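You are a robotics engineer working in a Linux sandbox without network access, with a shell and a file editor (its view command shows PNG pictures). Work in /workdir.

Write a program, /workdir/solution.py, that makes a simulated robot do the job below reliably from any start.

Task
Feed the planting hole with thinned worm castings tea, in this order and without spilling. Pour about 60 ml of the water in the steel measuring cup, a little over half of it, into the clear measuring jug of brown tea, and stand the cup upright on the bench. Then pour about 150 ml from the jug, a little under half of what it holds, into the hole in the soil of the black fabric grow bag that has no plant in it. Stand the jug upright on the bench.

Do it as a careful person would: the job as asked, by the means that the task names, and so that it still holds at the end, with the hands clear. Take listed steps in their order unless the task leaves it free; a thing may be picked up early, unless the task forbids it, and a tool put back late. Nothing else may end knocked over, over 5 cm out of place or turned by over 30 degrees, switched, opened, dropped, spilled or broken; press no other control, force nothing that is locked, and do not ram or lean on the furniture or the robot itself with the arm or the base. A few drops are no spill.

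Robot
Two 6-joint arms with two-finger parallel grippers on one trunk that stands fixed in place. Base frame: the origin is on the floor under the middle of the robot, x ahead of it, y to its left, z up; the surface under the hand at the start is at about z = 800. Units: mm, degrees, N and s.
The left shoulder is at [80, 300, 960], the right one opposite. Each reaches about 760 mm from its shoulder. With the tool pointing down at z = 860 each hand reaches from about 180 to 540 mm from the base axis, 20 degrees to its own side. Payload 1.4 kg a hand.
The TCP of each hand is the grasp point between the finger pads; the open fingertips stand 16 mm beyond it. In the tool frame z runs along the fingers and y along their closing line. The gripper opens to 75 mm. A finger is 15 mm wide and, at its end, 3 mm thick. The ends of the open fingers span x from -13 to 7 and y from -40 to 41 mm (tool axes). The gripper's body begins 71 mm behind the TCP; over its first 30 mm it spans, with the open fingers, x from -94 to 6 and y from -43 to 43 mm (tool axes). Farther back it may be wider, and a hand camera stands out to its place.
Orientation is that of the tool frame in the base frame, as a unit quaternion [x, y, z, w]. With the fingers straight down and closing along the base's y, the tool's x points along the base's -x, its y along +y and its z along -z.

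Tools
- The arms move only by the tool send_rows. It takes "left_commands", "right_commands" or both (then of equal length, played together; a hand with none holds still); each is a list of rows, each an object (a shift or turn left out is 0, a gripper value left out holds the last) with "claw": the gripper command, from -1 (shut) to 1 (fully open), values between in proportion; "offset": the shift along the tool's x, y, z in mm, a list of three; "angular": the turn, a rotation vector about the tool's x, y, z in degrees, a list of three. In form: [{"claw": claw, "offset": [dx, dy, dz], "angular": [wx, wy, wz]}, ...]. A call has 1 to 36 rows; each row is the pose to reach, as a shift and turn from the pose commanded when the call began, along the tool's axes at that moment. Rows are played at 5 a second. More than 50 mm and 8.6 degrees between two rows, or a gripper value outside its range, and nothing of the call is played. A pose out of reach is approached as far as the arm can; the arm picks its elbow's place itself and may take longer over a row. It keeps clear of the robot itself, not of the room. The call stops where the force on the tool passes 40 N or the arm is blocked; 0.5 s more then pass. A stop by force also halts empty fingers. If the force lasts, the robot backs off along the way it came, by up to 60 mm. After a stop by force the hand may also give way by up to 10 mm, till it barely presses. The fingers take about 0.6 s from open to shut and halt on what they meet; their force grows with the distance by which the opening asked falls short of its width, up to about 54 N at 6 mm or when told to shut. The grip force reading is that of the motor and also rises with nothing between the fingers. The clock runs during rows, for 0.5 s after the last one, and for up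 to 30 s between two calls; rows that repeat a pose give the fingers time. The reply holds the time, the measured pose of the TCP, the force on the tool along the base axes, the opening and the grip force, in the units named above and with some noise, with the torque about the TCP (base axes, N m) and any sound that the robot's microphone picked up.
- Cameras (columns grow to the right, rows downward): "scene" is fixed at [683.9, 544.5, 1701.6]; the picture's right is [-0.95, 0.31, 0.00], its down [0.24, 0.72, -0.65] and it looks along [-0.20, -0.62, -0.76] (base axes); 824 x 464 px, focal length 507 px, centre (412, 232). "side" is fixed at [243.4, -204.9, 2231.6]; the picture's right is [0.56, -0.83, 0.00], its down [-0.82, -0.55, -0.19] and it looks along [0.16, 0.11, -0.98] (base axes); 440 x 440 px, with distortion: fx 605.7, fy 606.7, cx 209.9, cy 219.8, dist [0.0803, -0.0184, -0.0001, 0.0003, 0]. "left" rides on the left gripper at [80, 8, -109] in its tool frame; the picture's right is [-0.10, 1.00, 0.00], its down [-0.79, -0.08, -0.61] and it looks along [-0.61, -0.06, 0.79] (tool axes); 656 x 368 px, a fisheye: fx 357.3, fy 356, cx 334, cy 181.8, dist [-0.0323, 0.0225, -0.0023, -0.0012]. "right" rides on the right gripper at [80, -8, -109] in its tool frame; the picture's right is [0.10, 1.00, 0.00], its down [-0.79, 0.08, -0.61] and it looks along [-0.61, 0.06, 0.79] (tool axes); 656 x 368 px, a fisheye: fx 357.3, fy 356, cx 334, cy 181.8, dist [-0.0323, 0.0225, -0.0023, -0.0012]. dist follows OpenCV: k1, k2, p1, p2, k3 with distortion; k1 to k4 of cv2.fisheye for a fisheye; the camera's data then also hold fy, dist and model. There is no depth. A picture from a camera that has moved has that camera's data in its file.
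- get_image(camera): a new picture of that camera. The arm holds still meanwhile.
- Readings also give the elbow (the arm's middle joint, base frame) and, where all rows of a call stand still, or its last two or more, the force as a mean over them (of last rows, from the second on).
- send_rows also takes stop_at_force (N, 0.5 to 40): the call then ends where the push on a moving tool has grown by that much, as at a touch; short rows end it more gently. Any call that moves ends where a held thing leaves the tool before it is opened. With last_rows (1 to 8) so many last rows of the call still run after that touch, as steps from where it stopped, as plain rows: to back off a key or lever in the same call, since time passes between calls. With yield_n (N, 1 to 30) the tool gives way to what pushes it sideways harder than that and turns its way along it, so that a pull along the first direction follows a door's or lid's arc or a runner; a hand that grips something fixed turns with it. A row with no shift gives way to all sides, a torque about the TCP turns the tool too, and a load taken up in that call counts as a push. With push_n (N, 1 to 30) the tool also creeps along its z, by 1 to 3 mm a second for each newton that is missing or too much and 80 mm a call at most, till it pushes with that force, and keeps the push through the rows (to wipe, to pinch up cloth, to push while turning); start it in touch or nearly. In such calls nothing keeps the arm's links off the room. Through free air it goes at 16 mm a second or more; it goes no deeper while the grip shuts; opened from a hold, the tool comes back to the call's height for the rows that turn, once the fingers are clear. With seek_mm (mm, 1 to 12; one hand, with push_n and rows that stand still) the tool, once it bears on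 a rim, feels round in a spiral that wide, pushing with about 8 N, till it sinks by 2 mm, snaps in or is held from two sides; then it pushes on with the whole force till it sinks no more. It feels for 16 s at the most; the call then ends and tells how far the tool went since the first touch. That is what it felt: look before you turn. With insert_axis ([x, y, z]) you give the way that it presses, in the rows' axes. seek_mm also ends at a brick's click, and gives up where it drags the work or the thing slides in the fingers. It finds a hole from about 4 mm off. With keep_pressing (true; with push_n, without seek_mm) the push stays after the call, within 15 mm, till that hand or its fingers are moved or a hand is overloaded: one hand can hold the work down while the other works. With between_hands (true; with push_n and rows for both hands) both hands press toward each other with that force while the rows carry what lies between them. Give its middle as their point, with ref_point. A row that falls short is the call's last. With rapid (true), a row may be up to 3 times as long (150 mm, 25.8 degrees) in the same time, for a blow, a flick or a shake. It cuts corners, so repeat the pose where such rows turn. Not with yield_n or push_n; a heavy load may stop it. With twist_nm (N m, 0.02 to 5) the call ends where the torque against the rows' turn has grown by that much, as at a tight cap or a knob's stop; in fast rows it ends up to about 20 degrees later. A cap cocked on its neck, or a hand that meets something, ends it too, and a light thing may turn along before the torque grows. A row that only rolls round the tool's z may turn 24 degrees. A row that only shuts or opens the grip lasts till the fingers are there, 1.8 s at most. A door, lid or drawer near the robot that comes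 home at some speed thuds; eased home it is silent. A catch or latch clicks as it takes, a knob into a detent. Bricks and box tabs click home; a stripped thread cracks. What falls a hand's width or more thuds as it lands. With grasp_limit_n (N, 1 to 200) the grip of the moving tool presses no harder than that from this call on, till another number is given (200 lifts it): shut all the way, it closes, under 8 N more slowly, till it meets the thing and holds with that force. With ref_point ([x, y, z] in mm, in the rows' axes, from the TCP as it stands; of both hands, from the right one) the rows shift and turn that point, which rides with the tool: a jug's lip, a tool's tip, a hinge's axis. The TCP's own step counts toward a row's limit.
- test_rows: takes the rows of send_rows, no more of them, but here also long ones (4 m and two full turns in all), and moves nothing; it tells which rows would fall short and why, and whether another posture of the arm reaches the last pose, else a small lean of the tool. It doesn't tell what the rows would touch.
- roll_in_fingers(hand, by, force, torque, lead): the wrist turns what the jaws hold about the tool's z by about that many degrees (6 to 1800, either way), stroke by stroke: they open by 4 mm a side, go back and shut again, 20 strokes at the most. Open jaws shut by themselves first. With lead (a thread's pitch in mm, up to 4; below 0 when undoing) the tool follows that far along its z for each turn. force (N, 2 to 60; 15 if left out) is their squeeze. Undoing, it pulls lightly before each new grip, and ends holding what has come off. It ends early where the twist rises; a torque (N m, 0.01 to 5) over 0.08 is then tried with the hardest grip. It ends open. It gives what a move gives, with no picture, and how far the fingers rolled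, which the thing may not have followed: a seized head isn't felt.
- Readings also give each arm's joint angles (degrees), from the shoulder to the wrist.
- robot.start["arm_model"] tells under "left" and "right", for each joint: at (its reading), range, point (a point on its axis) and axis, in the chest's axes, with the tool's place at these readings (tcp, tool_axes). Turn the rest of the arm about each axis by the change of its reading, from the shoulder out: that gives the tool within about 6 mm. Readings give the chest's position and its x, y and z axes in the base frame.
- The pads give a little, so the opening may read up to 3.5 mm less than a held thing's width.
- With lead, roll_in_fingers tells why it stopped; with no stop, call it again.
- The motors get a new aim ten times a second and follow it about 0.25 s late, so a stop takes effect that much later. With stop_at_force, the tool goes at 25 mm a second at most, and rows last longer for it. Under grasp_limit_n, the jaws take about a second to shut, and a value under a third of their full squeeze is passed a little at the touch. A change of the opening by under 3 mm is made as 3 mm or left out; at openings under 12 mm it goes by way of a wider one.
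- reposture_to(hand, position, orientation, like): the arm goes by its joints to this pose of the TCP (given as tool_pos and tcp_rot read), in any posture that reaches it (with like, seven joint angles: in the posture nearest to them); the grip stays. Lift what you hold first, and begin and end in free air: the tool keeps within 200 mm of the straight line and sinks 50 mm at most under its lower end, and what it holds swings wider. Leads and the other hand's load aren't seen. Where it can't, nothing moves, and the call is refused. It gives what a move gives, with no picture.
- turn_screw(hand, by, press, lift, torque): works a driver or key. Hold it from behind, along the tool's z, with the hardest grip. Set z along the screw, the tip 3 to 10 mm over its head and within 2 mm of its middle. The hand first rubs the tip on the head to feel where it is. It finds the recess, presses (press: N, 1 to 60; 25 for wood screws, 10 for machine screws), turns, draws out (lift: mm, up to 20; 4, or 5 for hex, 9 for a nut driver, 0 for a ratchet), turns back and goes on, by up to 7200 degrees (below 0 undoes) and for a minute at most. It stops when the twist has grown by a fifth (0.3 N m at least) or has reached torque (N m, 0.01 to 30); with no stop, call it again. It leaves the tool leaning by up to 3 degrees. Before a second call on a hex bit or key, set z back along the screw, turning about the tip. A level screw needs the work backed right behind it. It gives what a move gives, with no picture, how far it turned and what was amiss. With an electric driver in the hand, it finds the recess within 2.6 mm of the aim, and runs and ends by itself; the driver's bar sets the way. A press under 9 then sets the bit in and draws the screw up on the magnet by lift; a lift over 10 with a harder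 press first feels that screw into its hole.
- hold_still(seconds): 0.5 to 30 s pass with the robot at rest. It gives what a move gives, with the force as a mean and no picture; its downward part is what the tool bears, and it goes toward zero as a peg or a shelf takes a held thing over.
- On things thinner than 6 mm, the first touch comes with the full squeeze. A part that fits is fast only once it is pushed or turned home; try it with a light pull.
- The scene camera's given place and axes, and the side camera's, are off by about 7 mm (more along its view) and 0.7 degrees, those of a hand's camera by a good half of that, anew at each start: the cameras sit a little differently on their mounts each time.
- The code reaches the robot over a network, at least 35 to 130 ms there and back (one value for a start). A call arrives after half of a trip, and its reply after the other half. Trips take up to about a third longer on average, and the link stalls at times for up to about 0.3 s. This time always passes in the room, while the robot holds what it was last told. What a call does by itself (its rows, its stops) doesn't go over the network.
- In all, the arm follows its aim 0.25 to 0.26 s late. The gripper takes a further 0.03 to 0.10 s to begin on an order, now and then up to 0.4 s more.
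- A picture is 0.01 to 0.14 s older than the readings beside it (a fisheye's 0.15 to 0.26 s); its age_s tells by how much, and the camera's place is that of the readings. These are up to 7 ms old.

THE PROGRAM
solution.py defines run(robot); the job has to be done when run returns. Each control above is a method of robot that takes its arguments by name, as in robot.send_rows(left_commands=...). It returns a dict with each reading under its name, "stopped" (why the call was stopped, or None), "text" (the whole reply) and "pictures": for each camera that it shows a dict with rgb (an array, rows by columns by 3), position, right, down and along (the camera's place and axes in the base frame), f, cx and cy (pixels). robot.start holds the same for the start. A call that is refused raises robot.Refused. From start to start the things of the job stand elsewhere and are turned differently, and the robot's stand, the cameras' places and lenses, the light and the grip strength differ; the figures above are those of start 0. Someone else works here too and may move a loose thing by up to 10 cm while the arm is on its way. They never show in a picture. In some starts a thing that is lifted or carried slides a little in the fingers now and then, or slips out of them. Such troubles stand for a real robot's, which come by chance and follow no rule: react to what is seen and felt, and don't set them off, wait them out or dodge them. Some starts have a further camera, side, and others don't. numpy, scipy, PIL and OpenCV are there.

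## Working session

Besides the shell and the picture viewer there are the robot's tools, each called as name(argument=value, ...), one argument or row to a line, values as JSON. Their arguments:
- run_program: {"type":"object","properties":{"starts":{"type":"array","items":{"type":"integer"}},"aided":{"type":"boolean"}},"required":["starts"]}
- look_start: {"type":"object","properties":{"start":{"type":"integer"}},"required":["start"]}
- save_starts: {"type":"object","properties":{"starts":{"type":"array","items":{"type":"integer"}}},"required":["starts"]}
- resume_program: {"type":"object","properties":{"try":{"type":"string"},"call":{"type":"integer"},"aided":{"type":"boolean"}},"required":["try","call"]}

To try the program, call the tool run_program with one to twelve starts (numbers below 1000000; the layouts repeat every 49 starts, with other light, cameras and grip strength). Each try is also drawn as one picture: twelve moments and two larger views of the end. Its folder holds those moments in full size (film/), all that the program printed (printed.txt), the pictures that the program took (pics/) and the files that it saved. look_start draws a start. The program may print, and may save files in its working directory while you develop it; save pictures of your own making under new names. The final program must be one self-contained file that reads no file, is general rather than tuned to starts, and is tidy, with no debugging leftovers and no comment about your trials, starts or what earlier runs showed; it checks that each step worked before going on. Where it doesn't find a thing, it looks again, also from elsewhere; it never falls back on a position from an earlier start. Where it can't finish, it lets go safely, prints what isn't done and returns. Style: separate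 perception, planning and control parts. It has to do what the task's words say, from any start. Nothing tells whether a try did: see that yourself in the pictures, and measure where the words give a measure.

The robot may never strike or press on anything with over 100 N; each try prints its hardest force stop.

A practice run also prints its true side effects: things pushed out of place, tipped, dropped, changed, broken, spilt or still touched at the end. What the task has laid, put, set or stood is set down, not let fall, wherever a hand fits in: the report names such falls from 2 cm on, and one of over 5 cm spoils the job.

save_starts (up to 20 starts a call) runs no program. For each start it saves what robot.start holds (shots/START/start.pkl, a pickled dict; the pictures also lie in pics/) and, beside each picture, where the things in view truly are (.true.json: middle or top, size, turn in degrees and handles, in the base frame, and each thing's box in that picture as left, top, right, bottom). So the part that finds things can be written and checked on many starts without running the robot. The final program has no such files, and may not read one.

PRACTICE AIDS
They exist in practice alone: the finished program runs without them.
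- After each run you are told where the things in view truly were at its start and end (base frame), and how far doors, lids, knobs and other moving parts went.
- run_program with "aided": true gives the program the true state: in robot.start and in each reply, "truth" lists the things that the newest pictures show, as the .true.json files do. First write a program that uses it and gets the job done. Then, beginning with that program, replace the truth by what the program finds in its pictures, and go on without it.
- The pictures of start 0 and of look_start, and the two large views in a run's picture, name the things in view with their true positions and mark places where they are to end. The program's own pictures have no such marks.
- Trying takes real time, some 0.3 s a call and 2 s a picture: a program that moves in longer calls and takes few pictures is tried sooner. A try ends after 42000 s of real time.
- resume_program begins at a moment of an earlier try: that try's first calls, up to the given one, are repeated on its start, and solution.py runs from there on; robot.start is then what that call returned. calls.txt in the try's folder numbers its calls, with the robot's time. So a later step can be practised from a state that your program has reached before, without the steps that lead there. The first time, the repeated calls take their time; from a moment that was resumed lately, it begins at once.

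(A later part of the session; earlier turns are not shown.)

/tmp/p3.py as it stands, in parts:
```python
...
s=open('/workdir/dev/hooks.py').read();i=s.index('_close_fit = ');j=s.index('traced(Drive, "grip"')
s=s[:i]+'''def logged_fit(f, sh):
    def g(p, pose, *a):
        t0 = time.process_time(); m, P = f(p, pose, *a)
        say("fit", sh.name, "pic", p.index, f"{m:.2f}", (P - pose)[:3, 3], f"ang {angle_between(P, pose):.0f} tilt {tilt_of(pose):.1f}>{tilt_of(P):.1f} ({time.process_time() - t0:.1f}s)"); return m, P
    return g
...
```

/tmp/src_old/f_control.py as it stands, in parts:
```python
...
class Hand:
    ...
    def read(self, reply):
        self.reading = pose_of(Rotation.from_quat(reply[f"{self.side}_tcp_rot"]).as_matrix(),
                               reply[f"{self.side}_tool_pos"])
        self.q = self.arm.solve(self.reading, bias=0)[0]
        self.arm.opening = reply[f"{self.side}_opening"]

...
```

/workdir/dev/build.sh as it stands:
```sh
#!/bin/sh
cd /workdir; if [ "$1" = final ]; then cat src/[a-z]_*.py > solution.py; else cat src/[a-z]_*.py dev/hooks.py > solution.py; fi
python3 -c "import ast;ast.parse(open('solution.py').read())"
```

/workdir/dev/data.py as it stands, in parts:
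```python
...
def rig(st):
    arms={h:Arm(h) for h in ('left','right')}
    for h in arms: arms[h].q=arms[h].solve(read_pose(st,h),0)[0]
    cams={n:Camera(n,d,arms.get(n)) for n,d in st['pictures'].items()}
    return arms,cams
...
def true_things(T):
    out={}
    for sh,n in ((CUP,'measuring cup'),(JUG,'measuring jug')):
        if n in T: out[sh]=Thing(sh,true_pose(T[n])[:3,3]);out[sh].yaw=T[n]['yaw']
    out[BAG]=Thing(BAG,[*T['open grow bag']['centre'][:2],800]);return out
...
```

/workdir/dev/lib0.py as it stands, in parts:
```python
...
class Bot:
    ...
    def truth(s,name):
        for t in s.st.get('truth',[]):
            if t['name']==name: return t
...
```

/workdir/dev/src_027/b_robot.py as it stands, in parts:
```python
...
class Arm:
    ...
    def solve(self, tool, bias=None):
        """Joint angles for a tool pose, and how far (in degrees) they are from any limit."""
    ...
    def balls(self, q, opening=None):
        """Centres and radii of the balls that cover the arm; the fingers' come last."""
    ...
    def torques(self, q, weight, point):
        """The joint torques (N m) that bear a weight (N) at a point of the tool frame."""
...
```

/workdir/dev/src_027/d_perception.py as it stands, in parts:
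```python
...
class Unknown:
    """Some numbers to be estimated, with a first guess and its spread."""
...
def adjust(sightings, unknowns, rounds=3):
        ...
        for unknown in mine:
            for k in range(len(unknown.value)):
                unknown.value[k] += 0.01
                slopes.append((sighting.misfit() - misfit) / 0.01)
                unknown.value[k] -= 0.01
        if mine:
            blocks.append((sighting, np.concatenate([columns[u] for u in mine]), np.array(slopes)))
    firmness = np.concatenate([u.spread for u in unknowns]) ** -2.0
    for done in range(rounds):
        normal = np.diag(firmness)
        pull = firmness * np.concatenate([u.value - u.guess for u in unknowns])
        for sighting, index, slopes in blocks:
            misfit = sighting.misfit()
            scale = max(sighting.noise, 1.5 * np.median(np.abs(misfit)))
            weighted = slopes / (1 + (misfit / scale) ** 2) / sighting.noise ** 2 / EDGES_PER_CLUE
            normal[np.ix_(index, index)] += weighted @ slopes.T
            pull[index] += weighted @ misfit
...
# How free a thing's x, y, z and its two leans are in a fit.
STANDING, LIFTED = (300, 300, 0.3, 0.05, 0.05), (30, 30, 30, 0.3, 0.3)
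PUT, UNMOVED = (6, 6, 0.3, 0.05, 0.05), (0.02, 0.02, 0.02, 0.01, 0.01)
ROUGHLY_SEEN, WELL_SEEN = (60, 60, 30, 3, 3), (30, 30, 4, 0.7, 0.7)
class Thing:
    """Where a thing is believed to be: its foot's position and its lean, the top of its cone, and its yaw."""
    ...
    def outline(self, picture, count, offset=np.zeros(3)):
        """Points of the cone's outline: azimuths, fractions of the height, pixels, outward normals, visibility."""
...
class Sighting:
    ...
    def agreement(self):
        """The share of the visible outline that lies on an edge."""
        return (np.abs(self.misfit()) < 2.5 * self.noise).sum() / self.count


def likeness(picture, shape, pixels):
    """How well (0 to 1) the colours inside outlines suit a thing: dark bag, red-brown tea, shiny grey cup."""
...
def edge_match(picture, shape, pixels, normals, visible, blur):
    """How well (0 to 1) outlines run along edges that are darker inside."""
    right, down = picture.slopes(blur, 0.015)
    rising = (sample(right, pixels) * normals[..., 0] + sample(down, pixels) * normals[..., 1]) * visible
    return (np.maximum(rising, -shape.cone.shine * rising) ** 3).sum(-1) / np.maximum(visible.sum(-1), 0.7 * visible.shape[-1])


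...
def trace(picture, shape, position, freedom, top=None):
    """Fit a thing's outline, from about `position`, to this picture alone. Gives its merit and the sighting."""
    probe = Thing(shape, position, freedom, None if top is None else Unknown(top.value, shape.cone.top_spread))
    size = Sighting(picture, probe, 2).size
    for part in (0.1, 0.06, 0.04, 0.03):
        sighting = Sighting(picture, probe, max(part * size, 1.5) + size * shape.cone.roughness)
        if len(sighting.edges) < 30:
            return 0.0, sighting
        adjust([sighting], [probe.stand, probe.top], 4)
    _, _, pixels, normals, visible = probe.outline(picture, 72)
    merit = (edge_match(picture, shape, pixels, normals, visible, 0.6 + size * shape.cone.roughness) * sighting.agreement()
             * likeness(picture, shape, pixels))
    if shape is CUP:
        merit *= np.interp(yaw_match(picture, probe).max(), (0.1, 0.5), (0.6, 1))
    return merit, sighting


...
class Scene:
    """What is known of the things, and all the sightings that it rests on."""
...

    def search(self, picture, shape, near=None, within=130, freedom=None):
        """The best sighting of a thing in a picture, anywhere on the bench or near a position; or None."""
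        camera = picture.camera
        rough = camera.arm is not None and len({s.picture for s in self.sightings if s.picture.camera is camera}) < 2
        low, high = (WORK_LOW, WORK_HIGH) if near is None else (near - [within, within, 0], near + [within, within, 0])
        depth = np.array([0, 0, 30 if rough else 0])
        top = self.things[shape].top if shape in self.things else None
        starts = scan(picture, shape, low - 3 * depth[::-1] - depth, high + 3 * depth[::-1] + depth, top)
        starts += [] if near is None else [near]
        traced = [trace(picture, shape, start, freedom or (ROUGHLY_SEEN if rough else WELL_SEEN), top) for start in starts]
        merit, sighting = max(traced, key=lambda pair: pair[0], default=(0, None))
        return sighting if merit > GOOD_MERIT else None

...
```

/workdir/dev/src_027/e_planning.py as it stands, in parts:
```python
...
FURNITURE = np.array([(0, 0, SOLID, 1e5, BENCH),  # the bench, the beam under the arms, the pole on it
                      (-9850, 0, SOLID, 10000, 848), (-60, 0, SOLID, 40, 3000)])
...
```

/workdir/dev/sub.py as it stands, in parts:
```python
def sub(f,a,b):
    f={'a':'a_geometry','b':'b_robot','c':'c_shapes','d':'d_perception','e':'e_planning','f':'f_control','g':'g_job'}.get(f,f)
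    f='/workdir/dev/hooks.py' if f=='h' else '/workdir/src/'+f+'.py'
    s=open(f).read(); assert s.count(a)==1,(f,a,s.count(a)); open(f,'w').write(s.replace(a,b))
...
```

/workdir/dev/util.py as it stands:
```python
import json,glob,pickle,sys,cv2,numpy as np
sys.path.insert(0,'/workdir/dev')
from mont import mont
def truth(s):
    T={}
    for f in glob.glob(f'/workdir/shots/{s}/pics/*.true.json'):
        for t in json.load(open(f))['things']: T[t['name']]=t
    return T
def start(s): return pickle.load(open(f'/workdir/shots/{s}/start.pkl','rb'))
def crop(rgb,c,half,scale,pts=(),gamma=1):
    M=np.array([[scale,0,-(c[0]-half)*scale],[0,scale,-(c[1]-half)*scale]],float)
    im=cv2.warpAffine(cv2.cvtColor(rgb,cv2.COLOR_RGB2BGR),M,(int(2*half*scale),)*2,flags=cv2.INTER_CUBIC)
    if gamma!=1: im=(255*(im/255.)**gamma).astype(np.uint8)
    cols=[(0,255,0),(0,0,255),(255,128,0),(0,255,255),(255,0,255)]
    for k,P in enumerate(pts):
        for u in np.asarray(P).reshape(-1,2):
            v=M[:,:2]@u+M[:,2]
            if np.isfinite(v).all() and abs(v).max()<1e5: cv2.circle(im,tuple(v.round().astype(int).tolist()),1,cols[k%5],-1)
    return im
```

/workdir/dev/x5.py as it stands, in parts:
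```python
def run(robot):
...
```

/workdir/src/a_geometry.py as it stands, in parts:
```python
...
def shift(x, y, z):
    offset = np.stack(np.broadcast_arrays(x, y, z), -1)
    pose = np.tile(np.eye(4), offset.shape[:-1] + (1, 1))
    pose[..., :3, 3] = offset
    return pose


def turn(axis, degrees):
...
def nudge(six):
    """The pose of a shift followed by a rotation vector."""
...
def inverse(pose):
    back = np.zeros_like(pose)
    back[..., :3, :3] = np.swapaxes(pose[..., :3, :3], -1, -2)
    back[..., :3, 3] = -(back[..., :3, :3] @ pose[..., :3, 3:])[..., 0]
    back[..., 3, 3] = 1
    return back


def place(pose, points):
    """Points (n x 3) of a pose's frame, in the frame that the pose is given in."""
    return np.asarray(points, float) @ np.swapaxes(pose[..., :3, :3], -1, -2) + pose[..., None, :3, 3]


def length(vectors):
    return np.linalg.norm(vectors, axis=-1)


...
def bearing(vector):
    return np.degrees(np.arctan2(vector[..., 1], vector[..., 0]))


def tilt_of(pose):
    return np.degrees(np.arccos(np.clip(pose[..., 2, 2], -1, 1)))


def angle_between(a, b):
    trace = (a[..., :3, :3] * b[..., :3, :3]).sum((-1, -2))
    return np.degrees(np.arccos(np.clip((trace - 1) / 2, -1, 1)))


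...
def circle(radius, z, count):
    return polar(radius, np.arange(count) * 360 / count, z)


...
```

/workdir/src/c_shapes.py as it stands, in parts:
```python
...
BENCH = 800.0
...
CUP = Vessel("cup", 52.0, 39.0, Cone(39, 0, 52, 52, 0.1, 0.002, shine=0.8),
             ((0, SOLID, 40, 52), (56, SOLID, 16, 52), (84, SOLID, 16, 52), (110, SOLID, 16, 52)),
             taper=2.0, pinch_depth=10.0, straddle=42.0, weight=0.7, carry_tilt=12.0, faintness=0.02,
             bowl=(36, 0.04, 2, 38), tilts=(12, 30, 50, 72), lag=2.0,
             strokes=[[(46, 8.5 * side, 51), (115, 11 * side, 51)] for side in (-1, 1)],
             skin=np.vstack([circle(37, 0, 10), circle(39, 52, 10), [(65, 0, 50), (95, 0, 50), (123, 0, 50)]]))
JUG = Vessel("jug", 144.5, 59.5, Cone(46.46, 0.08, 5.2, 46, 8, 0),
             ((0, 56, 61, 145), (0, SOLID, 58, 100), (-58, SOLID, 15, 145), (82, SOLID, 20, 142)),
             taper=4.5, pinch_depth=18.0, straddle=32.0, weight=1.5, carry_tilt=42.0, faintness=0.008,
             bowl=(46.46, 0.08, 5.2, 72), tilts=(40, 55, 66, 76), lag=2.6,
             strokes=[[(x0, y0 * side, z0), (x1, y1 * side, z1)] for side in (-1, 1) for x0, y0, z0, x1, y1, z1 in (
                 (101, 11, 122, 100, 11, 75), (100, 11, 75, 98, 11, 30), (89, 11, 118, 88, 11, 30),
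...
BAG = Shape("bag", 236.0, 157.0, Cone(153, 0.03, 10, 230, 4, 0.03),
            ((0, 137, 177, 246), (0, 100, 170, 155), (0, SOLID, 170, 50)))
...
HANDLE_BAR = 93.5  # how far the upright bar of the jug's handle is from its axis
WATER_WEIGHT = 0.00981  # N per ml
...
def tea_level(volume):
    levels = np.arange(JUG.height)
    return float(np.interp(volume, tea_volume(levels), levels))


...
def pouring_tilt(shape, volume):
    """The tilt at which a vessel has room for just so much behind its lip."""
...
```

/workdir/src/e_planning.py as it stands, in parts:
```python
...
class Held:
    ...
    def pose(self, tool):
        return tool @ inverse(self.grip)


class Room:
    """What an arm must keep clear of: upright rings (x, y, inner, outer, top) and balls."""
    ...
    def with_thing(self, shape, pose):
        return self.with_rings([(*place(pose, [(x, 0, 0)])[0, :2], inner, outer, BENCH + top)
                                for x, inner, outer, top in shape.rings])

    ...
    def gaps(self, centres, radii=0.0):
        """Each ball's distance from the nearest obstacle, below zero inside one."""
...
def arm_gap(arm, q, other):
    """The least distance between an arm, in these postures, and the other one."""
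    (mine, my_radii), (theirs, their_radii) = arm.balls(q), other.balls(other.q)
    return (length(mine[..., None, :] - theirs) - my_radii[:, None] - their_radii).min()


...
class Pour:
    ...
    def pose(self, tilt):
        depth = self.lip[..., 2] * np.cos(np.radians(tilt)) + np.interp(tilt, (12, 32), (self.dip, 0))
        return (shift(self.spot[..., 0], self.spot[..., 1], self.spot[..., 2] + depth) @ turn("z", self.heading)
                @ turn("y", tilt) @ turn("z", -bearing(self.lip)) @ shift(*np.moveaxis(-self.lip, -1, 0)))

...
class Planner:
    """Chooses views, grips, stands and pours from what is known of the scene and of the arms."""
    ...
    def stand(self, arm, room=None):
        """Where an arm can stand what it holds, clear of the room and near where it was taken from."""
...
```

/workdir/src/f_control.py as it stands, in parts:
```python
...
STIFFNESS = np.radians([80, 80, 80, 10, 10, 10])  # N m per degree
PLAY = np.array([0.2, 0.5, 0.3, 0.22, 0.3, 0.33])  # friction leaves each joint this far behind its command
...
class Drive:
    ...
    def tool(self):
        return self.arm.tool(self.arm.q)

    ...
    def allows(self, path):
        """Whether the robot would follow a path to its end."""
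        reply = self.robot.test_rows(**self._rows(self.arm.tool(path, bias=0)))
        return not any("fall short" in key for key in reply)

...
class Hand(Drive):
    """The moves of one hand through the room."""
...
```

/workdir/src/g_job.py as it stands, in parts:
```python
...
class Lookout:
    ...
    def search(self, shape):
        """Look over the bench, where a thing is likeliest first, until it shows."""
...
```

```bash
cd /workdir && cat dev/load.py dev/data.py dev/t_plan.py dev/hooks.py dev/sub.py; ls runs | tail -5
```

```text
import glob,sys,pickle,time
for _f in sorted(glob.glob('/workdir/src/[a-z]_*.py')): exec(compile(open(_f).read(),_f,'exec'))
sys.path.insert(0,'/workdir/dev')
from util import truth,start,crop,mont
np.set_printoptions(precision=2,suppress=True,linewidth=200)
def true_pose(t):
    off={'measuring cup':43.5,'measuring jug':15.1}[t['name']]
    return shift(t['centre'][0],t['centre'][1],800)@turn('z',t['yaw'])@shift(-off,0,0)
def read_pose(st,h): return pose_of(Rotation.from_quat(st[h+'_tcp_rot']).as_matrix(),st[h+'_tool_pos'])
exec(open('/workdir/dev/load.py').read())
def rig(st):
    arms={h:Arm(h) for h in ('left','right')}
    for h in arms: arms[h].q=arms[h].solve(read_pose(st,h),0)[0]
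    cams={n:Camera(n,d,arms.get(n)) for n,d in st['pictures'].items()}
    return arms,cams
def mkpic(arms,cams,name,d,st):
    qs={h:arms[h].solve(read_pose(st,h),0)[0] for h in arms}
    B=[arms[h].balls(qs[h],st[h+'_opening']) for h in arms]
    for h in arms: arms[h].q=qs[h]
    return Picture(cams[name],d['rgb'],np.vstack([b[0] for b in B]),np.concatenate([b[1] for b in B]))
def dataset(run):
    s=int(run.split('start')[1]);arms,cams=rig(start(s%49));L=pickle.load(open(run+'/log.pkl','rb'))
    return arms,cams,[mkpic(arms,cams,e['cam'],e['pic'],e['st']) for e in L],truth(s%49)
def true_things(T):
    out={}
    for sh,n in ((CUP,'measuring cup'),(JUG,'measuring jug')):
        if n in T: out[sh]=Thing(sh,true_pose(T[n])[:3,3]);out[sh].yaw=T[n]['yaw']
    out[BAG]=Thing(BAG,[*T['open grow bag']['centre'][:2],800]);return out
def show(p,things=(),gamma=.8):
    im=(np.clip(p.rgb[...,::-1]*.9,0,1)**gamma*255).astype(np.uint8).copy();im[p.free==0,0]=160
    for t in things:
        _,_,px,n,v=t.outline(p,36)
        for a,b in zip(px[v],n[v]): cv2.line(im,tuple(a.round().astype(int).tolist()),tuple((a+4*b).round().astype(int).tolist()),(0,255,0),1)
    return im
_s=open('/workdir/dev/hooks.py').read()
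exec(_s[_s.index('def true_frame'):_s.index('def truth_of')])
NAMES={CUP:'measuring cup',JUG:'measuring jug',BAG:'open grow bag'}
def logged(run):
    """Pictures of a hooked run, each with the camera pose believed at the time; .e is the log entry."""
    from logs import read_log;L=read_log(run);arms={h:Arm(h) for h in ('left','right')};cams={};out=[]
    for i,e in enumerate(L):
        n=e['cam']
        for h in arms: arms[h].q=e['q'][h]
        if n not in cams: cams[n]=Camera(n,e['pic'],arms.get(n))
        B=[arms[h].balls(e['q'][h],e['opening'][h]) for h in arms]
        p=Picture(cams[n],e['pic']['rgb'],np.vstack([b[0] for b in B]),np.concatenate([b[1] for b in B]))
        p.pose=(lambda P:(lambda:P))(e['pose']);p.e=e;p.index=i;out.append(p)
    return out
def tpose(p,shape): return true_frame(p.e['truth'][NAMES[shape]])
exec(open('/workdir/dev/data.py').read())
from types import SimpleNamespace as NS
for s in map(int,sys.argv[1:]):
    st=start(s);arms,cams=rig(st);sc=Scene();T=truth(s)
    sc.things=true_things(T)
    if len(sc.things)<3: print(s,'missing truth');continue
    bx=sc.things[BAG].position[0];by=sc.things[BAG].position[1]
    sc.bare=lambda p:(p[...,0]>bx-250)&(p[...,0]<bx+170)&(p[...,1]>by-680)
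    sc.sightings=[NS(thing=sc.things[CUP])]
    L,R=arms['left'],arms['right'];P=Planner(sc,L,R)
    for a in (L,R): a.q=PARKED*[-a.sign,1,1,1,1,1]
    out=[s]
    try:
        t=time.time();b=P.jug_for_cup()
        if b: sc.put(JUG,b[0],True);out+=['FIRST',b[0][:2,3].round(),'%.0fs'%(time.time()-t)]
        g=P.cup_grip(P.pose(JUG))[1];c=P.pose(CUP);out+=['cup az %.0f lean %.0f ease %.0f'%(bearing(g[:3,3]),180-tilt_of(g),taking_ease(R,(c@g)[None],CUP,P.room(without=[CUP]))[0])]
        R.q=R.solve(LIFT@c@g)[0];R.held=Held(CUP,g,c)
        P.pour(R);out+=['pour %.0f'%cup_pours(R,g[None],P.pose(JUG),P.room())[2].max()]
        c2=P.cup_stand();R.held=None;sc.put(CUP,c2,True);R.q=PARKED*[-1,1,1,1,1,1]
        j=P.pose(JUG);pose,g,b=P.jug_route();room=P.room(without=[JUG])
        if b is not None: out+=['| bring %.0f %.0f d %.0f lean %.0f'%(*taking_ease(R,np.array([j,pose])@b,JUG,room),apart(j,pose),180-tilt_of(b))]
        out+=['at',pose[:2,3].round(),round(bearing(pose[:3,0])),'| left az %.0f lean %.0f ease %.0f q3 %.0f'%(bearing(g[:3,3]),180-tilt_of(g),taking_ease(L,(pose@g)[None],JUG,room)[0],L.solve(pose@g)[0][2])]
        L.q=L.solve(LIFT@pose@g)[0];L.held=Held(JUG,g,pose);p=P.pour(L)
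        out+=['worth %.0f'%jug_pours(L,g[None],P.pose(BAG),P.room())[2].max(),'head',p.heading,p.spot[2]-800]
    except Trouble as t: out+=[t]
    print(*out,flush=True)


# ---------------- dev hooks (not part of the final program)
import pickle, time, traceback, functools
np.set_printoptions(precision=1, suppress=True, linewidth=200)
LOG, OUT, STATE = [], [], {"t": 0, "truth": {}}
def say(*w):
    OUT.append(f"{STATE['t']:6.1f} " + " ".join(f"{x:.1f}" if isinstance(x, float) else str(x) for x in w))
class Spy:
    def __init__(s, r): s.r, s.start, s.Refused = r, r.start, r.Refused; s.see(r.start)
    def see(s, rep):
        STATE["t"] = rep.get("time", STATE["t"])
        for t in rep.get("truth") or []:
            old = STATE["truth"].get(t["name"]); STATE["truth"][t["name"]] = t
            job = STATE.get("job"); held = {h.arm.held.shape.name: h.arm for h in (job.left, job.right) if h.arm.held} if job else {}
            name = t["name"].split()[-1]
            if old and "centre" in t and name not in held and (length(np.subtract(old["centre"], t["centre"])) > 6 or abs(wrap(old.get("yaw", 0) - t.get("yaw", 0))) > 6):
                say("** MOVED", t["name"], old["centre"], old.get("yaw"), "->", t["centre"], t.get("yaw"), "tilt", t.get("tilt"), "tcp", rep.get("left_tool_pos"), rep.get("right_tool_pos"))
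            if name in held and "left_tcp_rot" in rep and t["name"].startswith("measuring"):
                h = held[name]; rd = pose_of(Rotation.from_quat(rep[f"{h.side}_tcp_rot"]).as_matrix(), rep[f"{h.side}_tool_pos"])
                rel = inverse(true_frame(t, h.held.pose(h.tool(h.solve(rd, bias=0)[0])))) @ h.tool(h.solve(rd, bias=0)[0]); last = STATE.get("rel")
                if last and last[0] is h.held and (rel[2, 3] - last[1][2, 3] > 7.5 or angle_between(rel, last[1]) > 9):
                    say("** SLID", name, rel[:3, 3] - last[1][:3, 3], Rotation.from_matrix(last[1][:3, :3].T @ rel[:3, :3]).as_rotvec(degrees=True), "opening", rep[f"{h.side}_opening"])
                STATE["rel"] = (h.held, rel)
        odd = [(k, rep[k]) for k in rep if "reach" in k or "sound" in k or "short" in k or (k == "stopped" and rep[k])]
        if odd: say("!!", odd)
        return rep
    def __getattr__(s, n): return lambda **k: s.see(getattr(s.r, n)(**k))
def true_frame(t, near=None):
    from scipy.optimize import least_squares
    if "bag" in t["name"]: return shift(t["centre"][0], t["centre"][1], 800)
    mid, handle = {"measuring cup": ((43.5, 0, 26), (91.5, 0, 51)), "measuring jug": ((15.1, 0, 72.3), (96.3, 0, 80))}[t["name"]]
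    size = np.array(t["size"]); corners = np.stack(grid(*[(-a / 2, a / 2) for a in size]), -1)
    def res(v):
        R = nudge(np.r_[0, 0, 0, v])
        return np.r_[R[:3, :3] @ np.subtract(handle, mid) - np.subtract(t["handles"][0], t["centre"]), wrap(bearing(R[:3, 0]) - t["yaw"]) * np.hypot(*R[:2, 0]), tilt_of(R) - t["tilt"],
                     0.5 * (np.ptp(place(R, corners)[:, 2]) - np.ptp(t["foot_top_z"]))]
    fits = sorted((least_squares(res, Rotation.from_matrix((turn("z", t["yaw"]) @ turn("z", a) @ turn("y", t["tilt"] + .1) @ turn("z", -a))[:3, :3]).as_rotvec(degrees=True)) for a in (45, 135, 225, 315)), key=lambda f: f.cost)
    if near is not None: fits = sorted([f for f in fits if f.cost < fits[0].cost + 1.5], key=lambda f: angle_between(nudge(np.r_[0, 0, 0, f.x]), near))
    return nudge(np.r_[t["centre"], fits[0].x]) @ shift(*-np.array(mid))
def truth_of(shape): return STATE["truth"].get({"cup": "measuring cup", "jug": "measuring jug", "bag": "open grow bag"}[shape.name])
def tr(shape, believed=None):
    t = truth_of(shape)
    if not t: return ""
    P = true_frame(t, believed)
    if believed is None: return f"TRUE {P[:3, 3]} yaw {t['yaw']} tilt {t['tilt']}"
    top = [(0, 0, shape.height)]
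    return f"ERR top {(place(P, top) - place(believed, top))[0]} rot {Rotation.from_matrix(P[:3, :3] @ believed[:3, :3].T).as_rotvec(degrees=True)} tilt {t['tilt']}"
def traced(cls, name, after=None):
    f = getattr(cls, name)
    @functools.wraps(f)
    def g(self, *a, **k):
        t0 = time.process_time(); r = f(self, *a, **k)
        say(name, *[getattr(x, "side", None) or getattr(x, "name", None) or "" for x in a], after(self, r, *a) if after else "", f"({time.process_time() - t0:.0f}s)")
        return r
    setattr(cls, name, g)
def thing_text(sc, sh):
    t = sc.things.get(sh)
    return t and f"{t.position[:2]} yaw {t.yaw:.0f} top {t.top.value[0]:.1f} n{len(sc.sightings_of(sh))} strain {sc._strain():.0f} {tr(sh) or ''}"
_snap = Eyes.snap
def snap(self, name, reply=None):
    reply = reply or self.robot.get_image(camera=name)
    p = _snap(self, name, reply)
    p.index = len(LOG); arms = list(self.arms.values())
    LOG.append(dict(cam=name, tag=f"{STATE['t']:.0f}s", pic=dict(reply["pictures"][name], rgb=cv2.imencode(".jpg", reply["pictures"][name]["rgb"][..., ::-1], [cv2.IMWRITE_JPEG_QUALITY, 97, cv2.IMWRITE_JPEG_SAMPLING_FACTOR, cv2.IMWRITE_JPEG_SAMPLING_FACTOR_444])[1]), q={a.side: a.q for a in arms},
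                    opening={a.side: a.opening for a in arms}, pose=p.pose(), truth=dict(STATE["truth"])))
    for a in arms:
        if a.held: LOG[-1].update(grip=a.held.grip, holder=a.side, tool=a.tool(a.q), **({"held": a.held.shape.name} if a.side == name else {}))
    return p
Eyes.snap = snap
def note(*w):
    job = STATE["job"]
    for h in (job.left, job.right):
        if h.arm.held:
            if STATE["truth"]: job.eyes.snap(h.side)
            w += (f"pic {len(LOG) - 1} open {h.arm.opening}", tr(h.arm.held.shape, h.arm.held.pose(h.tool)))
    say(*w)
def before(cls, name, g):
    f = getattr(cls, name)
    def h(self, *a, **k):
        g(self, *a); return f(self, *a, **k)
    setattr(cls, name, h)
before(Hand, "tip", lambda s, pour, end, rate, *a: rate == 10 and note("pouring", float(s.tilt)))
before(Hand, "dose", lambda s, pour, d: note("go", *map(float, d.next_go()), pour.spot, pour.heading))
before(Hand, "let_go", lambda s: note("down"))
before(Lookout, "confirm", lambda s, hand, sh, pose: sh is JUG and STATE["truth"] and (s.eyes.snap(hand.side), LOG[-1].update(believed=pose, tool=hand.tool), say("own pic", len(LOG) - 1, tr(JUG, pose))))
_look_for = Scene.look_for
def look_for(self, p, sh):
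    old = self.things.get(sh); r = _look_for(self, p, sh)
    say("  pic", p.index, p.camera.name, sh.name, "MISS" if not r else ("NEW " if self.things[sh] is not old else "") + thing_text(self, sh)); return r
Scene.look_for = look_for
_orient = Scene.orient
def orient(self, sh):
    r = _orient(self, sh); key = (sh.name, len(self.sightings_of(sh)), self.things[sh].yaw)
    if STATE.get(sh.name) != key: say("orient", *key, f"margin {r:.2f}")
    STATE[sh.name] = key; return r
Scene.orient = orient
_trace = trace
def trace(*a, **k):
    r = _trace(*a, **k); STATE.setdefault("traced", []).append(r); return r
before(Scene, "gauge", lambda *a: STATE.update(traced=[]))
def gauge_text(s, r, p, *a):
    m, g = max(STATE["traced"], key=lambda x: x[0])
    return f"pic {p.index} {'ok' if r else 'BAD'} merit {m:.2f} vis {g.visible:.2f} size {g.size:.0f} {tea_volume(g.thing.top.value[0]):.1f} ml {g.thing.stand.value[:3] - a[0][:3]}"
traced(Scene, "gauge", gauge_text)
traced(Dosing, "record", lambda s, r, *a: f"{s.shape.name} done {s.done:.1f} lag {s.lag or 0:.1f}")
def logged_fit(f, sh):
    def g(p, pose, *a):
        t0 = time.process_time(); m, P = f(p, pose, *a)
        say("fit", sh.name, "pic", p.index, f"{m:.2f}", (P - pose)[:3, 3], f"ang {angle_between(P, pose):.0f} tilt {tilt_of(pose):.1f}>{tilt_of(P):.1f} ({time.process_time() - t0:.1f}s)"); return m, P
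    return g
fit_cup = logged_fit(fit_cup, CUP)
_sunk = sunk
def sunk(*a):
    r = _sunk(*a); note("sunk", float(r)); return r
traced(Dosing, "recount", lambda s, r, v: f"{s.shape.name} {v:.1f} done {s.done:.1f}")
_read_arm = read_arm
def read_arm(arm, reply):
    o = arm.opening; _read_arm(arm, reply)
    if arm.held and abs(o - arm.opening) > 0.35: say("opening", arm.side, o, arm.opening, f"tilt {tilt_of(arm.held.pose(arm.tool(arm.q))):.0f}", traceback.extract_stack()[-6].name)
_slide = Hand.slide
def slide(self, tool, *a, **k):
    _slide(self, tool, *a, **k)
    if k.get("seconds") == 0.8: STATE.setdefault("feel", []).append(round(self.tool[2, 3] - tool[2, 3]))
    elif "feel" in STATE: say("feel", STATE.pop("feel"))
Hand.slide = slide
traced(Drive, "grip", lambda s, r, *a: f"{s.side} {s.arm.opening} {tr(CUP) or ''} {tr(JUG) or ''}")
traced(Job, "take", lambda s, r, h, sh, *a: note("lifted") or f"grip az {bearing(h.arm.held.grip[:3, 3]):.0f} lean {180 - tilt_of(h.arm.held.grip):.0f} q {h.arm.q}")
traced(Hand, "set_down", lambda s, r, p: f"{p[:2, 3]} yaw {bearing(p[:3, 0]):.0f}")
traced(Planner, "jug_route", lambda s, r, *a: f"{r[0][:2, 3]} yaw {bearing(r[0][:3, 0]):.0f} carry {r[2] is not None}")
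_plan_path = plan_path
def plan_path(arm, a, b, room, held=None):
    r = _plan_path(arm, a, b, room, held)
    if r is None: say("  NO PATH", arm.side, a, b)
    return r
before(Job, "do", lambda s: STATE.update(job=s))
_print = print
def print(*w, **k): say("PRINT", *w); _print(*w, **k)
_run = run
def run(robot):
    try: _run(Spy(robot))
    except BaseException: say(traceback.format_exc()); _print(traceback.format_exc().splitlines()[-1])
    finally:
        _print(*[l[:130] for l in OUT if "** MOVED" in l or "!!" in l][:3], f"slides {sum('SLID' in l for l in OUT)}", sep="\n")
        open("trace.txt", "w").write("\n".join(OUT)); pickle.dump(LOG, open("log.pkl", "wb"))
def sub(f,a,b):
    f={'a':'a_geometry','b':'b_robot','c':'c_shapes','d':'d_perception','e':'e_planning','f':'f_control','g':'g_job'}.get(f,f)
    f='/workdir/dev/hooks.py' if f=='h' else '/workdir/src/'+f+'.py'
    s=open(f).read(); assert s.count(a)==1,(f,a,s.count(a)); open(f,'w').write(s.replace(a,b))
def between(f,a,b,new):
    f='/workdir/src/'+f+'.py';s=open(f).read();i=s.index(a);j=s.index(b,i) if b else len(s);open(f,'w').write(s[:i]+new+s[j:])
027_start42
027_start8
027_start9
028_start0
028_start2
```

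```bash
cd /workdir && python3 - <<'E'
import sys; sys.path.insert(0,'dev')
from sub import *
sub('d','STANDING, LIFTED = (300, 300, 0.3, 0.05, 0.05), (30, 30, 30, 0.3, 0.3)','STANDING, LIFTED = (300, 300, 0.3, 0.05, 0.05), (30, 30, 30, 2.5, 2.5)')
sub('d','''    return (np.maximum(rising, -shape.cone.shine * rising) ** 3).sum(-1) / np.maximum(visible.sum(-1), 0.7 * visible.shape[-1])''',
'''    counted = np.maximum(visible.sum(-1), 0.7 * visible.shape[-1])
    return (np.maximum(rising, -shape.cone.shine * rising) ** 3).sum(-1) / counted''')
sub('d','''    merit = (edge_match(picture, shape, pixels, normals, visible, 0.6 + size * shape.cone.roughness) * sighting.agreement()
             * likeness(picture, shape, pixels))''','''    merit = (edge_match(picture, shape, pixels, normals, visible, 0.6 + size * shape.cone.roughness)
             * sighting.agreement() * likeness(picture, shape, pixels))''')
sub('d','''        traced = [trace(picture, shape, start, freedom or (ROUGHLY_SEEN if rough else WELL_SEEN), top) for start in starts]''',
'''        traced = [trace(picture, shape, start, ROUGHLY_SEEN if rough else WELL_SEEN, top) for start in starts]''')
sub('d','def search(self, picture, shape, near=None, within=130, freedom=None):','def search(self, picture, shape, near=None, within=130):')
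sub('d','    for done in range(rounds):','    for _ in range(rounds):')
E
dev/build.sh final; awk 'length>120{print FILENAME": "FNR": "length}' src/*.py
cat > dev/mock.py <<'E'
exec(open('/workdir/dev/data.py').read())
from types import SimpleNamespace as NS
import os,traceback
VERB=int(os.environ.get('V',0))
def kept(shape,tilt):
    vols=np.arange(0,600,2.0); 
    if shape not in KT: KT[shape]=np.array([pouring_tilt(shape,v) for v in vols])
    return float(np.interp(tilt-shape.lag-0.4,KT[shape][::-1],vols[::-1])) if tilt>14 else 1e4
KT={}
class Mock:
    class Refused(Exception): pass
    def __init__(s,n,fault):
        s.start=start(n);s.arms,_=rig(s.start);s.sent={h:a.tool(a.q) for h,a in s.arms.items()}
        T=true_things(truth(n));s.P={sh:t.pose() for sh,t in T.items()};s.V={CUP:110.,JUG:290.};s.held={};s.hole=s.spill=0;s.calls=0;s.t=0;s.pics=0
        s.fault=fault;s.gap=1e3;s.hit={};s.log=[];s.heldtime={CUP:0,JUG:0};s.hightime=0
    def note(s,*w):
        s.log.append(' '.join(map(str,w)))
        if VERB: print('   %.0f'%s.t,*w,flush=True)
    def reply(s,**k):
        s.calls+=1
        if s.calls>2500: raise SystemExit('too many calls')
        r=dict(stopped=None,time=s.t)
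        for h,a in s.arms.items():
            T=a.tool(a.q);r[h+'_tool_pos']=T[:3,3];r[h+'_tcp_rot']=Rotation.from_matrix(T[:3,:3]).as_quat();r[h+'_opening']=a.opening
        r.update(k);return r
    def tick(s,dt):
        s.t+=dt
        for h,(sh,g) in s.held.items():
            s.heldtime[sh]+=dt; s.hightime+=dt*(s.P[sh][2,3]>BENCH+60)
    def hold_still(s,seconds):
        assert .5<=seconds<=30;s.tick(seconds);return s.reply()
    def get_image(s,camera): s.pics+=1;return {'pictures':{camera:s.start['pictures'][camera]}}
    def test_rows(s,**k):
        (key,rows),=k.items();assert 1<=len(rows)<=36;s.note('test_rows');return {}
    def send_rows(s,**k):
        (key,rows),=k.items();h=key.split('_')[0];a=s.arms[h];o=s.arms['left' if h=='right' else 'right']
        if not 1<=len(rows)<=36: s.note('REFUSED count',len(rows),traceback.extract_stack()[-4].name);raise s.Refused('rows')
        T=[s.sent[h]]+[s.sent[h]@nudge(np.r_[r['offset'],r['angular']]) for r in rows];T=np.array(T)
        if length(np.diff(T[:,:3,3],axis=0)).max()>50 or angle_between(T[:-1],T[1:]).max()>8.6: s.note('REFUSED step',traceback.extract_stack()[-5].name);raise s.Refused('step')
        for r,t in zip(rows,T[1:]):
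            s.tick(.2);s.sent[h]=t
            if h in s.held:
                sh,g=s.held[h];low=place(t@inverse(g),sh.skin)[:,2].min()
                if low<BENCH: t=shift(0,0,BENCH-low)@t
            q,lee=a.solve(t)
            if lee<-2: s.note('OUT OF REACH',h,traceback.extract_stack()[-5].name);return s.reply(**{h+' hand out of reach, approached':'x'})
            if h in s.held:
                sh,g=s.held[h];c=place(inverse(g),[(0,0,.3*sh.height)])[0]
                if low>BENCH+8: q=q-a.torques(q,sh.weight+WATER_WEIGHT*s.V[sh],c)/STIFFNESS*min((low-BENCH-8)/25,1)
            a.q=np.clip(a.q,q-PLAY,q+PLAY)
            if 'claw' in r:
                w=(r['claw']+1)*37.5
                if h in s.held and w>12:
                    sh,g=s.held.pop(h);p=s.P[sh];s.note('release',h,sh.name,p[:3,3].round(),round(bearing(p[:3,0])));s.P[sh]=shift(*p[:2,3],BENCH)@turn('z',bearing(p[:3,0]))
                if h not in s.held and w<1:
                    for sh in (CUP,JUG):
                        g=inverse(s.P[sh])@a.tool(a.q);rr=length(g[:2,3])
                        if g[2,3]<sh.height and (abs(rr-sh.rim)<12 or sh is JUG and abs(g[0,3]-HANDLE_BAR)<8):
                            s.held[h]=(sh,g);s.w=9.6 if rr>80 else 3.;s.note('grasp',h,sh.name,'handle' if rr>80 else 'rim lean %.0f'%(180-tilt_of(g)),s.P[sh][:2,3].round(),round(bearing(s.P[sh][:3,0])))
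                a.opening=max(w,s.w) if h in s.held else w
            s.gap=min(s.gap,arm_gap(a,a.q,o))
            for sh in s.P:
                if not any(x[0] is sh for x in s.held.values()):
                    c,rd=a.balls(a.q);c,rd=c[:-12],rd[:-12]
                    if h in s.held: c=np.vstack([c,place(s.P[s.held[h][0]],s.held[h][0].skin)]);rd=np.r_[rd,np.zeros(len(c)-len(rd))]
                    s.hit[sh.name]=min(s.hit.get(sh.name,99),round(Room(FURNITURE[1:]).with_thing(sh,s.P[sh]).gaps(c,rd).min()))
            if h in s.held:
                sh,g=s.held[h];p=s.P[sh]=a.tool(a.q)@inverse(g);out=max(s.V[sh]-kept(sh,tilt_of(p)),0)
                if out:
                    rim=place(p,circle(sh.rim,sh.height,36));lip=rim[rim[:,2].argmin()];s.V[sh]-=out
                    if sh is CUP and length(lip[:2]-s.P[JUG][:2,3])<45: s.V[JUG]+=out
                    elif sh is JUG and length(lip[:2]-s.P[BAG][:2,3])<70: s.hole+=out
                    else: s.spill+=out
                f=s.fault
                if f and f[0]=='slip' and f[1]==sh.name and p[2,3]-BENCH>float(f[2]):
                    s.fault=None;s.held.pop(h);a.opening=0.;s.note('SLIP');s.P[sh]=shift(*p[:2,3]+[8,5],BENCH)@turn('z',bearing(p[:3,0])+10);return s.reply(stopped='the held thing left the tool')
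                if f and f[0]=='stop' and f[1]==sh.name and tilt_of(p)>float(f[2]):
                    s.fault=None;s.note('STOP');return s.reply(stopped='force')
        s.tick(.5);return s.reply()
def look_for(sc,p,sh):
    if any(x[0] is sh for x in M.held.values()) or p.camera.arm is None and sh is CUP: return False
    t=Thing(sh,M.P[sh][:3,3]);t.yaw=bearing(M.P[sh][:3,0])
    if sh is JUG: t.top=Unknown([tea_level(M.V[JUG])],1)
    if t.outline(p,72)[4].mean()<(.4 if sh is BAG else .65): return False
    k=sc.things.get(sh)
    if k and length(k.position-t.position)<6: k.stand.value[:]=t.stand.value;t.stand=k.stand
    sc.things[sh]=t;sc.sightings.append(NS(thing=t,picture=p));return True
def gauge(sc,p,stand,least,most,fr):
    t=Thing(JUG,M.P[JUG][:3,3],top=Unknown([tea_level(M.V[JUG])],1));v=t.outline(p,72)[4].mean()
    ok=v>.88 and least<M.V[JUG]<most
    if not ok: M.note('gauge BAD %.2f'%v,round(least),round(M.V[JUG]),round(most))
    return t if ok else None
Scene.look_for,Scene.gauge,Scene.orient=look_for,gauge,lambda sc,sh:1.
Scene.bare=lambda sc,p:(p[...,0]>M.P[BAG][0,3]-250)&(p[...,0]<M.P[BAG][0,3]+170)&(p[...,1]>M.P[BAG][1,3]-680)&(length(p[...,:2]-M.P[BAG][:2,3])>165)&(p[...,1]<M.P[BAG][1,3]+100)
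fit_cup=lambda p,pose,pv,sp:(.7,M.P[CUP])
_vo=Planner.views_of;_sh=Planner.showing
def views_of(self,*a,**k):
    r=_vo(self,*a,**k);MER.append(round(np.sort(r[1])[-4:].sum()/4));return r
def showing(self,v):
    MER.clear();t=time.time();r=_sh(self,v);M.note('showing',MER[:],r[:2,3].round(),round(bearing(r[:3,0])),'%.0fs'%(time.time()-t));return r
MER=[];Planner.views_of,Planner.showing=views_of,showing
_pp=plan_path
def plan_path(arm,a,b,room,held=None):
    r=_pp(arm,a,b,room,held)
    if r is None: M.note('nopath',arm.side,traceback.extract_stack()[-3].name)
    return r
_dose=Hand.dose
def dose(self,p,d): _dose(self,p,d);M.note('go',d.shape.name,'%.0f'%(110-M.V[CUP] if d.shape is CUP else M.hole))
Hand.dose=dose
_print=print
for arg in sys.argv[1:]:
    n,*f=arg.split(':');M=Mock(int(n),f);t0=time.time()
    if len(M.P)<3: _print(n,'missing truth');continue
    print=lambda *w,**k:M.log.append('PRINT '+' '.join(map(str,w))) if not VERB else _print(*w,**k)
    try: run(M)
    except BaseException: M.log.append(traceback.format_exc())
    _print(f'== {arg} cpu {time.time()-t0:.0f} robot {M.t:.0f}s calls {M.calls} pics {M.pics} water {110-M.V[CUP]:.0f} hole {M.hole:.0f} spill {M.spill:.0f} armgap {M.gap:.0f} {M.hit} held {M.heldtime[CUP]:.0f}+{M.heldtime[JUG]:.0f} high {M.hightime:.0f}\n  ',' | '.join(M.log),flush=True)
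E
export OMP_NUM_THREADS=1; (timeout 200 python3 dev/mock.py 1 0 27 > /tmp/m1.txt 2>&1 &  timeout 200 python3 dev/mock.py 8 9 3 > /tmp/m2.txt 2>&1; wait); cat /tmp/m1.txt /tmp/m2.txt
```

```text
== 1 cpu 8 robot 419s calls 201 pics 46 water 59 hole 145 spill 0 armgap 79 {'cup': 26, 'jug': 11, 'bag': 32} held 91+126 high 137
   grasp right cup rim lean 15 [ 309. -110.] 73 | test_rows | go cup 34 | go cup 59 | release right cup [ 352. -147.  804.] 100 | grasp left jug handle [ 509. -226.] 60 | showing [670] [ 509. -226.] 60 0s | go jug 74 | go jug 145 | release left jug [ 509. -228.  799.] 60 | PRINT Water added: 59 ml. Tea poured: 145 ml.
== 0 cpu 7 robot 509s calls 250 pics 51 water 59 hole 145 spill 0 armgap 91 {'cup': 12, 'jug': 11, 'bag': 27} held 93+172 high 149
   test_rows | test_rows | grasp right jug handle [ 653. -211.] -83 | release right jug [ 579. -150.  802.] -141 | grasp right cup rim lean 35 [ 448. -276.] 121 | go cup 34 | go cup 59 | release right cup [ 459. -300.  804.] 140 | grasp left jug handle [ 579. -150.] -141 | showing [536, 606, 466, 637] [ 453. -120.] 180 0s | test_rows | go jug 75 | go jug 145 | release left jug [ 455. -122.  801.] 180 | PRINT Water added: 59 ml. Tea poured: 145 ml.
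== 27 cpu 8 robot 513s calls 245 pics 50 water 59 hole 145 spill 0 armgap 102 {'cup': 39, 'jug': 10, 'bag': 32} held 94+157 high 129
   test_rows | grasp right cup rim lean 35 [ 388. -264.] 134 | test_rows | test_rows | go cup 34 | go cup 59 | release right cup [ 409. -360.  804.] 140 | grasp right jug rim lean 25 [ 544. -141.] -86 | release right jug [ 469. -151.  811.] -120 | grasp left jug handle [ 469. -151.] -120 | showing [510, 618, 500, 466, 632] [ 553. -180.] -160 0s | go jug 70 | go jug 145 | release left jug [ 553. -179.  793.] -160 | PRINT Water added: 59 ml. Tea poured: 145 ml.
== 8 cpu 7 robot 464s calls 209 pics 46 water 59 hole 145 spill 0 armgap 79 {'cup': 39, 'jug': 13, 'bag': 31} held 98+140 high 144
   grasp right cup rim lean 35 [310. -90.] -55 | test_rows | test_rows | go cup 34 | go cup 59 | release right cup [353. -26. 804.] -140 | test_rows | grasp left jug handle [537. -89.] -97 | showing [409, 425, 528, 524, 593, 562, 670] [ 443. -330.] 160 0s | test_rows | go jug 75 | go jug 145 | release left jug [ 441. -327.  792.] 160 | PRINT Water added: 59 ml. Tea poured: 145 ml.
== 9 cpu 7 robot 518s calls 242 pics 51 water 59 hole 141 spill 0 armgap 78 {'cup': 32, 'jug': 11, 'bag': -25} held 92+164 high 135
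   grasp right jug rim lean 45 [610. -50.] -90 | release right jug [ 495. -240.  812.] -160 | grasp right cup rim lean 35 [ 481. -115.] 107 | test_rows | test_rows | test_rows | go cup 34 | go cup 59 | release right cup [496. -89. 805.] 120 | grasp left jug handle [ 495. -240.] -160 | showing [610, 608, 643] [ 403. -180.] 160 0s | go jug 73 | go jug 141 | release left jug [ 405. -184.  803.] 159 | PRINT Water added: 59 ml. Tea poured: 141 ml.
== 3 cpu 12 robot 868s calls 414 pics 79 water 59 hole 141 spill 0 armgap 70 {'cup': -10, 'jug': 10, 'bag': 24} held 96+325 high 176
   grasp right jug rim lean 45 [589. -44.] -163 | release right jug [ 557. -117.  806.] -140 | grasp right cup rim lean 35 [ 411. -118.] 159 | grasp right jug handle [ 557. -117.] -140 | PRINT Held up: the cup has slid in the fingers. | release right jug [ 500. -130.  803.] -136 | grasp right jug rim lean 25 [ 500. -130.] -136 | release right jug [ 558. -119.  804.] -140 | grasp right cup rim lean 35 [ 411. -118.] 159 | grasp right jug handle [ 558. -119.] -140 | PRINT Held up: the cup has slid in the fingers. | test_rows | test_rows | release right jug [ 501. -132.  803.] -137 | grasp right jug rim lean 25 [ 501. -132.] -137 | release right jug [ 529. -179.  804.] -139 | grasp right cup rim lean 35 [ 411. -118.] 159 | test_rows | test_rows | go cup 34 | go cup 59 | test_rows | release right cup [406. -27. 804.] -180 | grasp left jug handle [ 529. -179.] -139 | showing [593, 624, 637] [ 463. -270.] -160 0s | go jug 71 | go jug 141 | release left jug [ 463. -271.  795.] -160 | PRINT Water added: 59 ml. Tea poured: 141 ml.
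```

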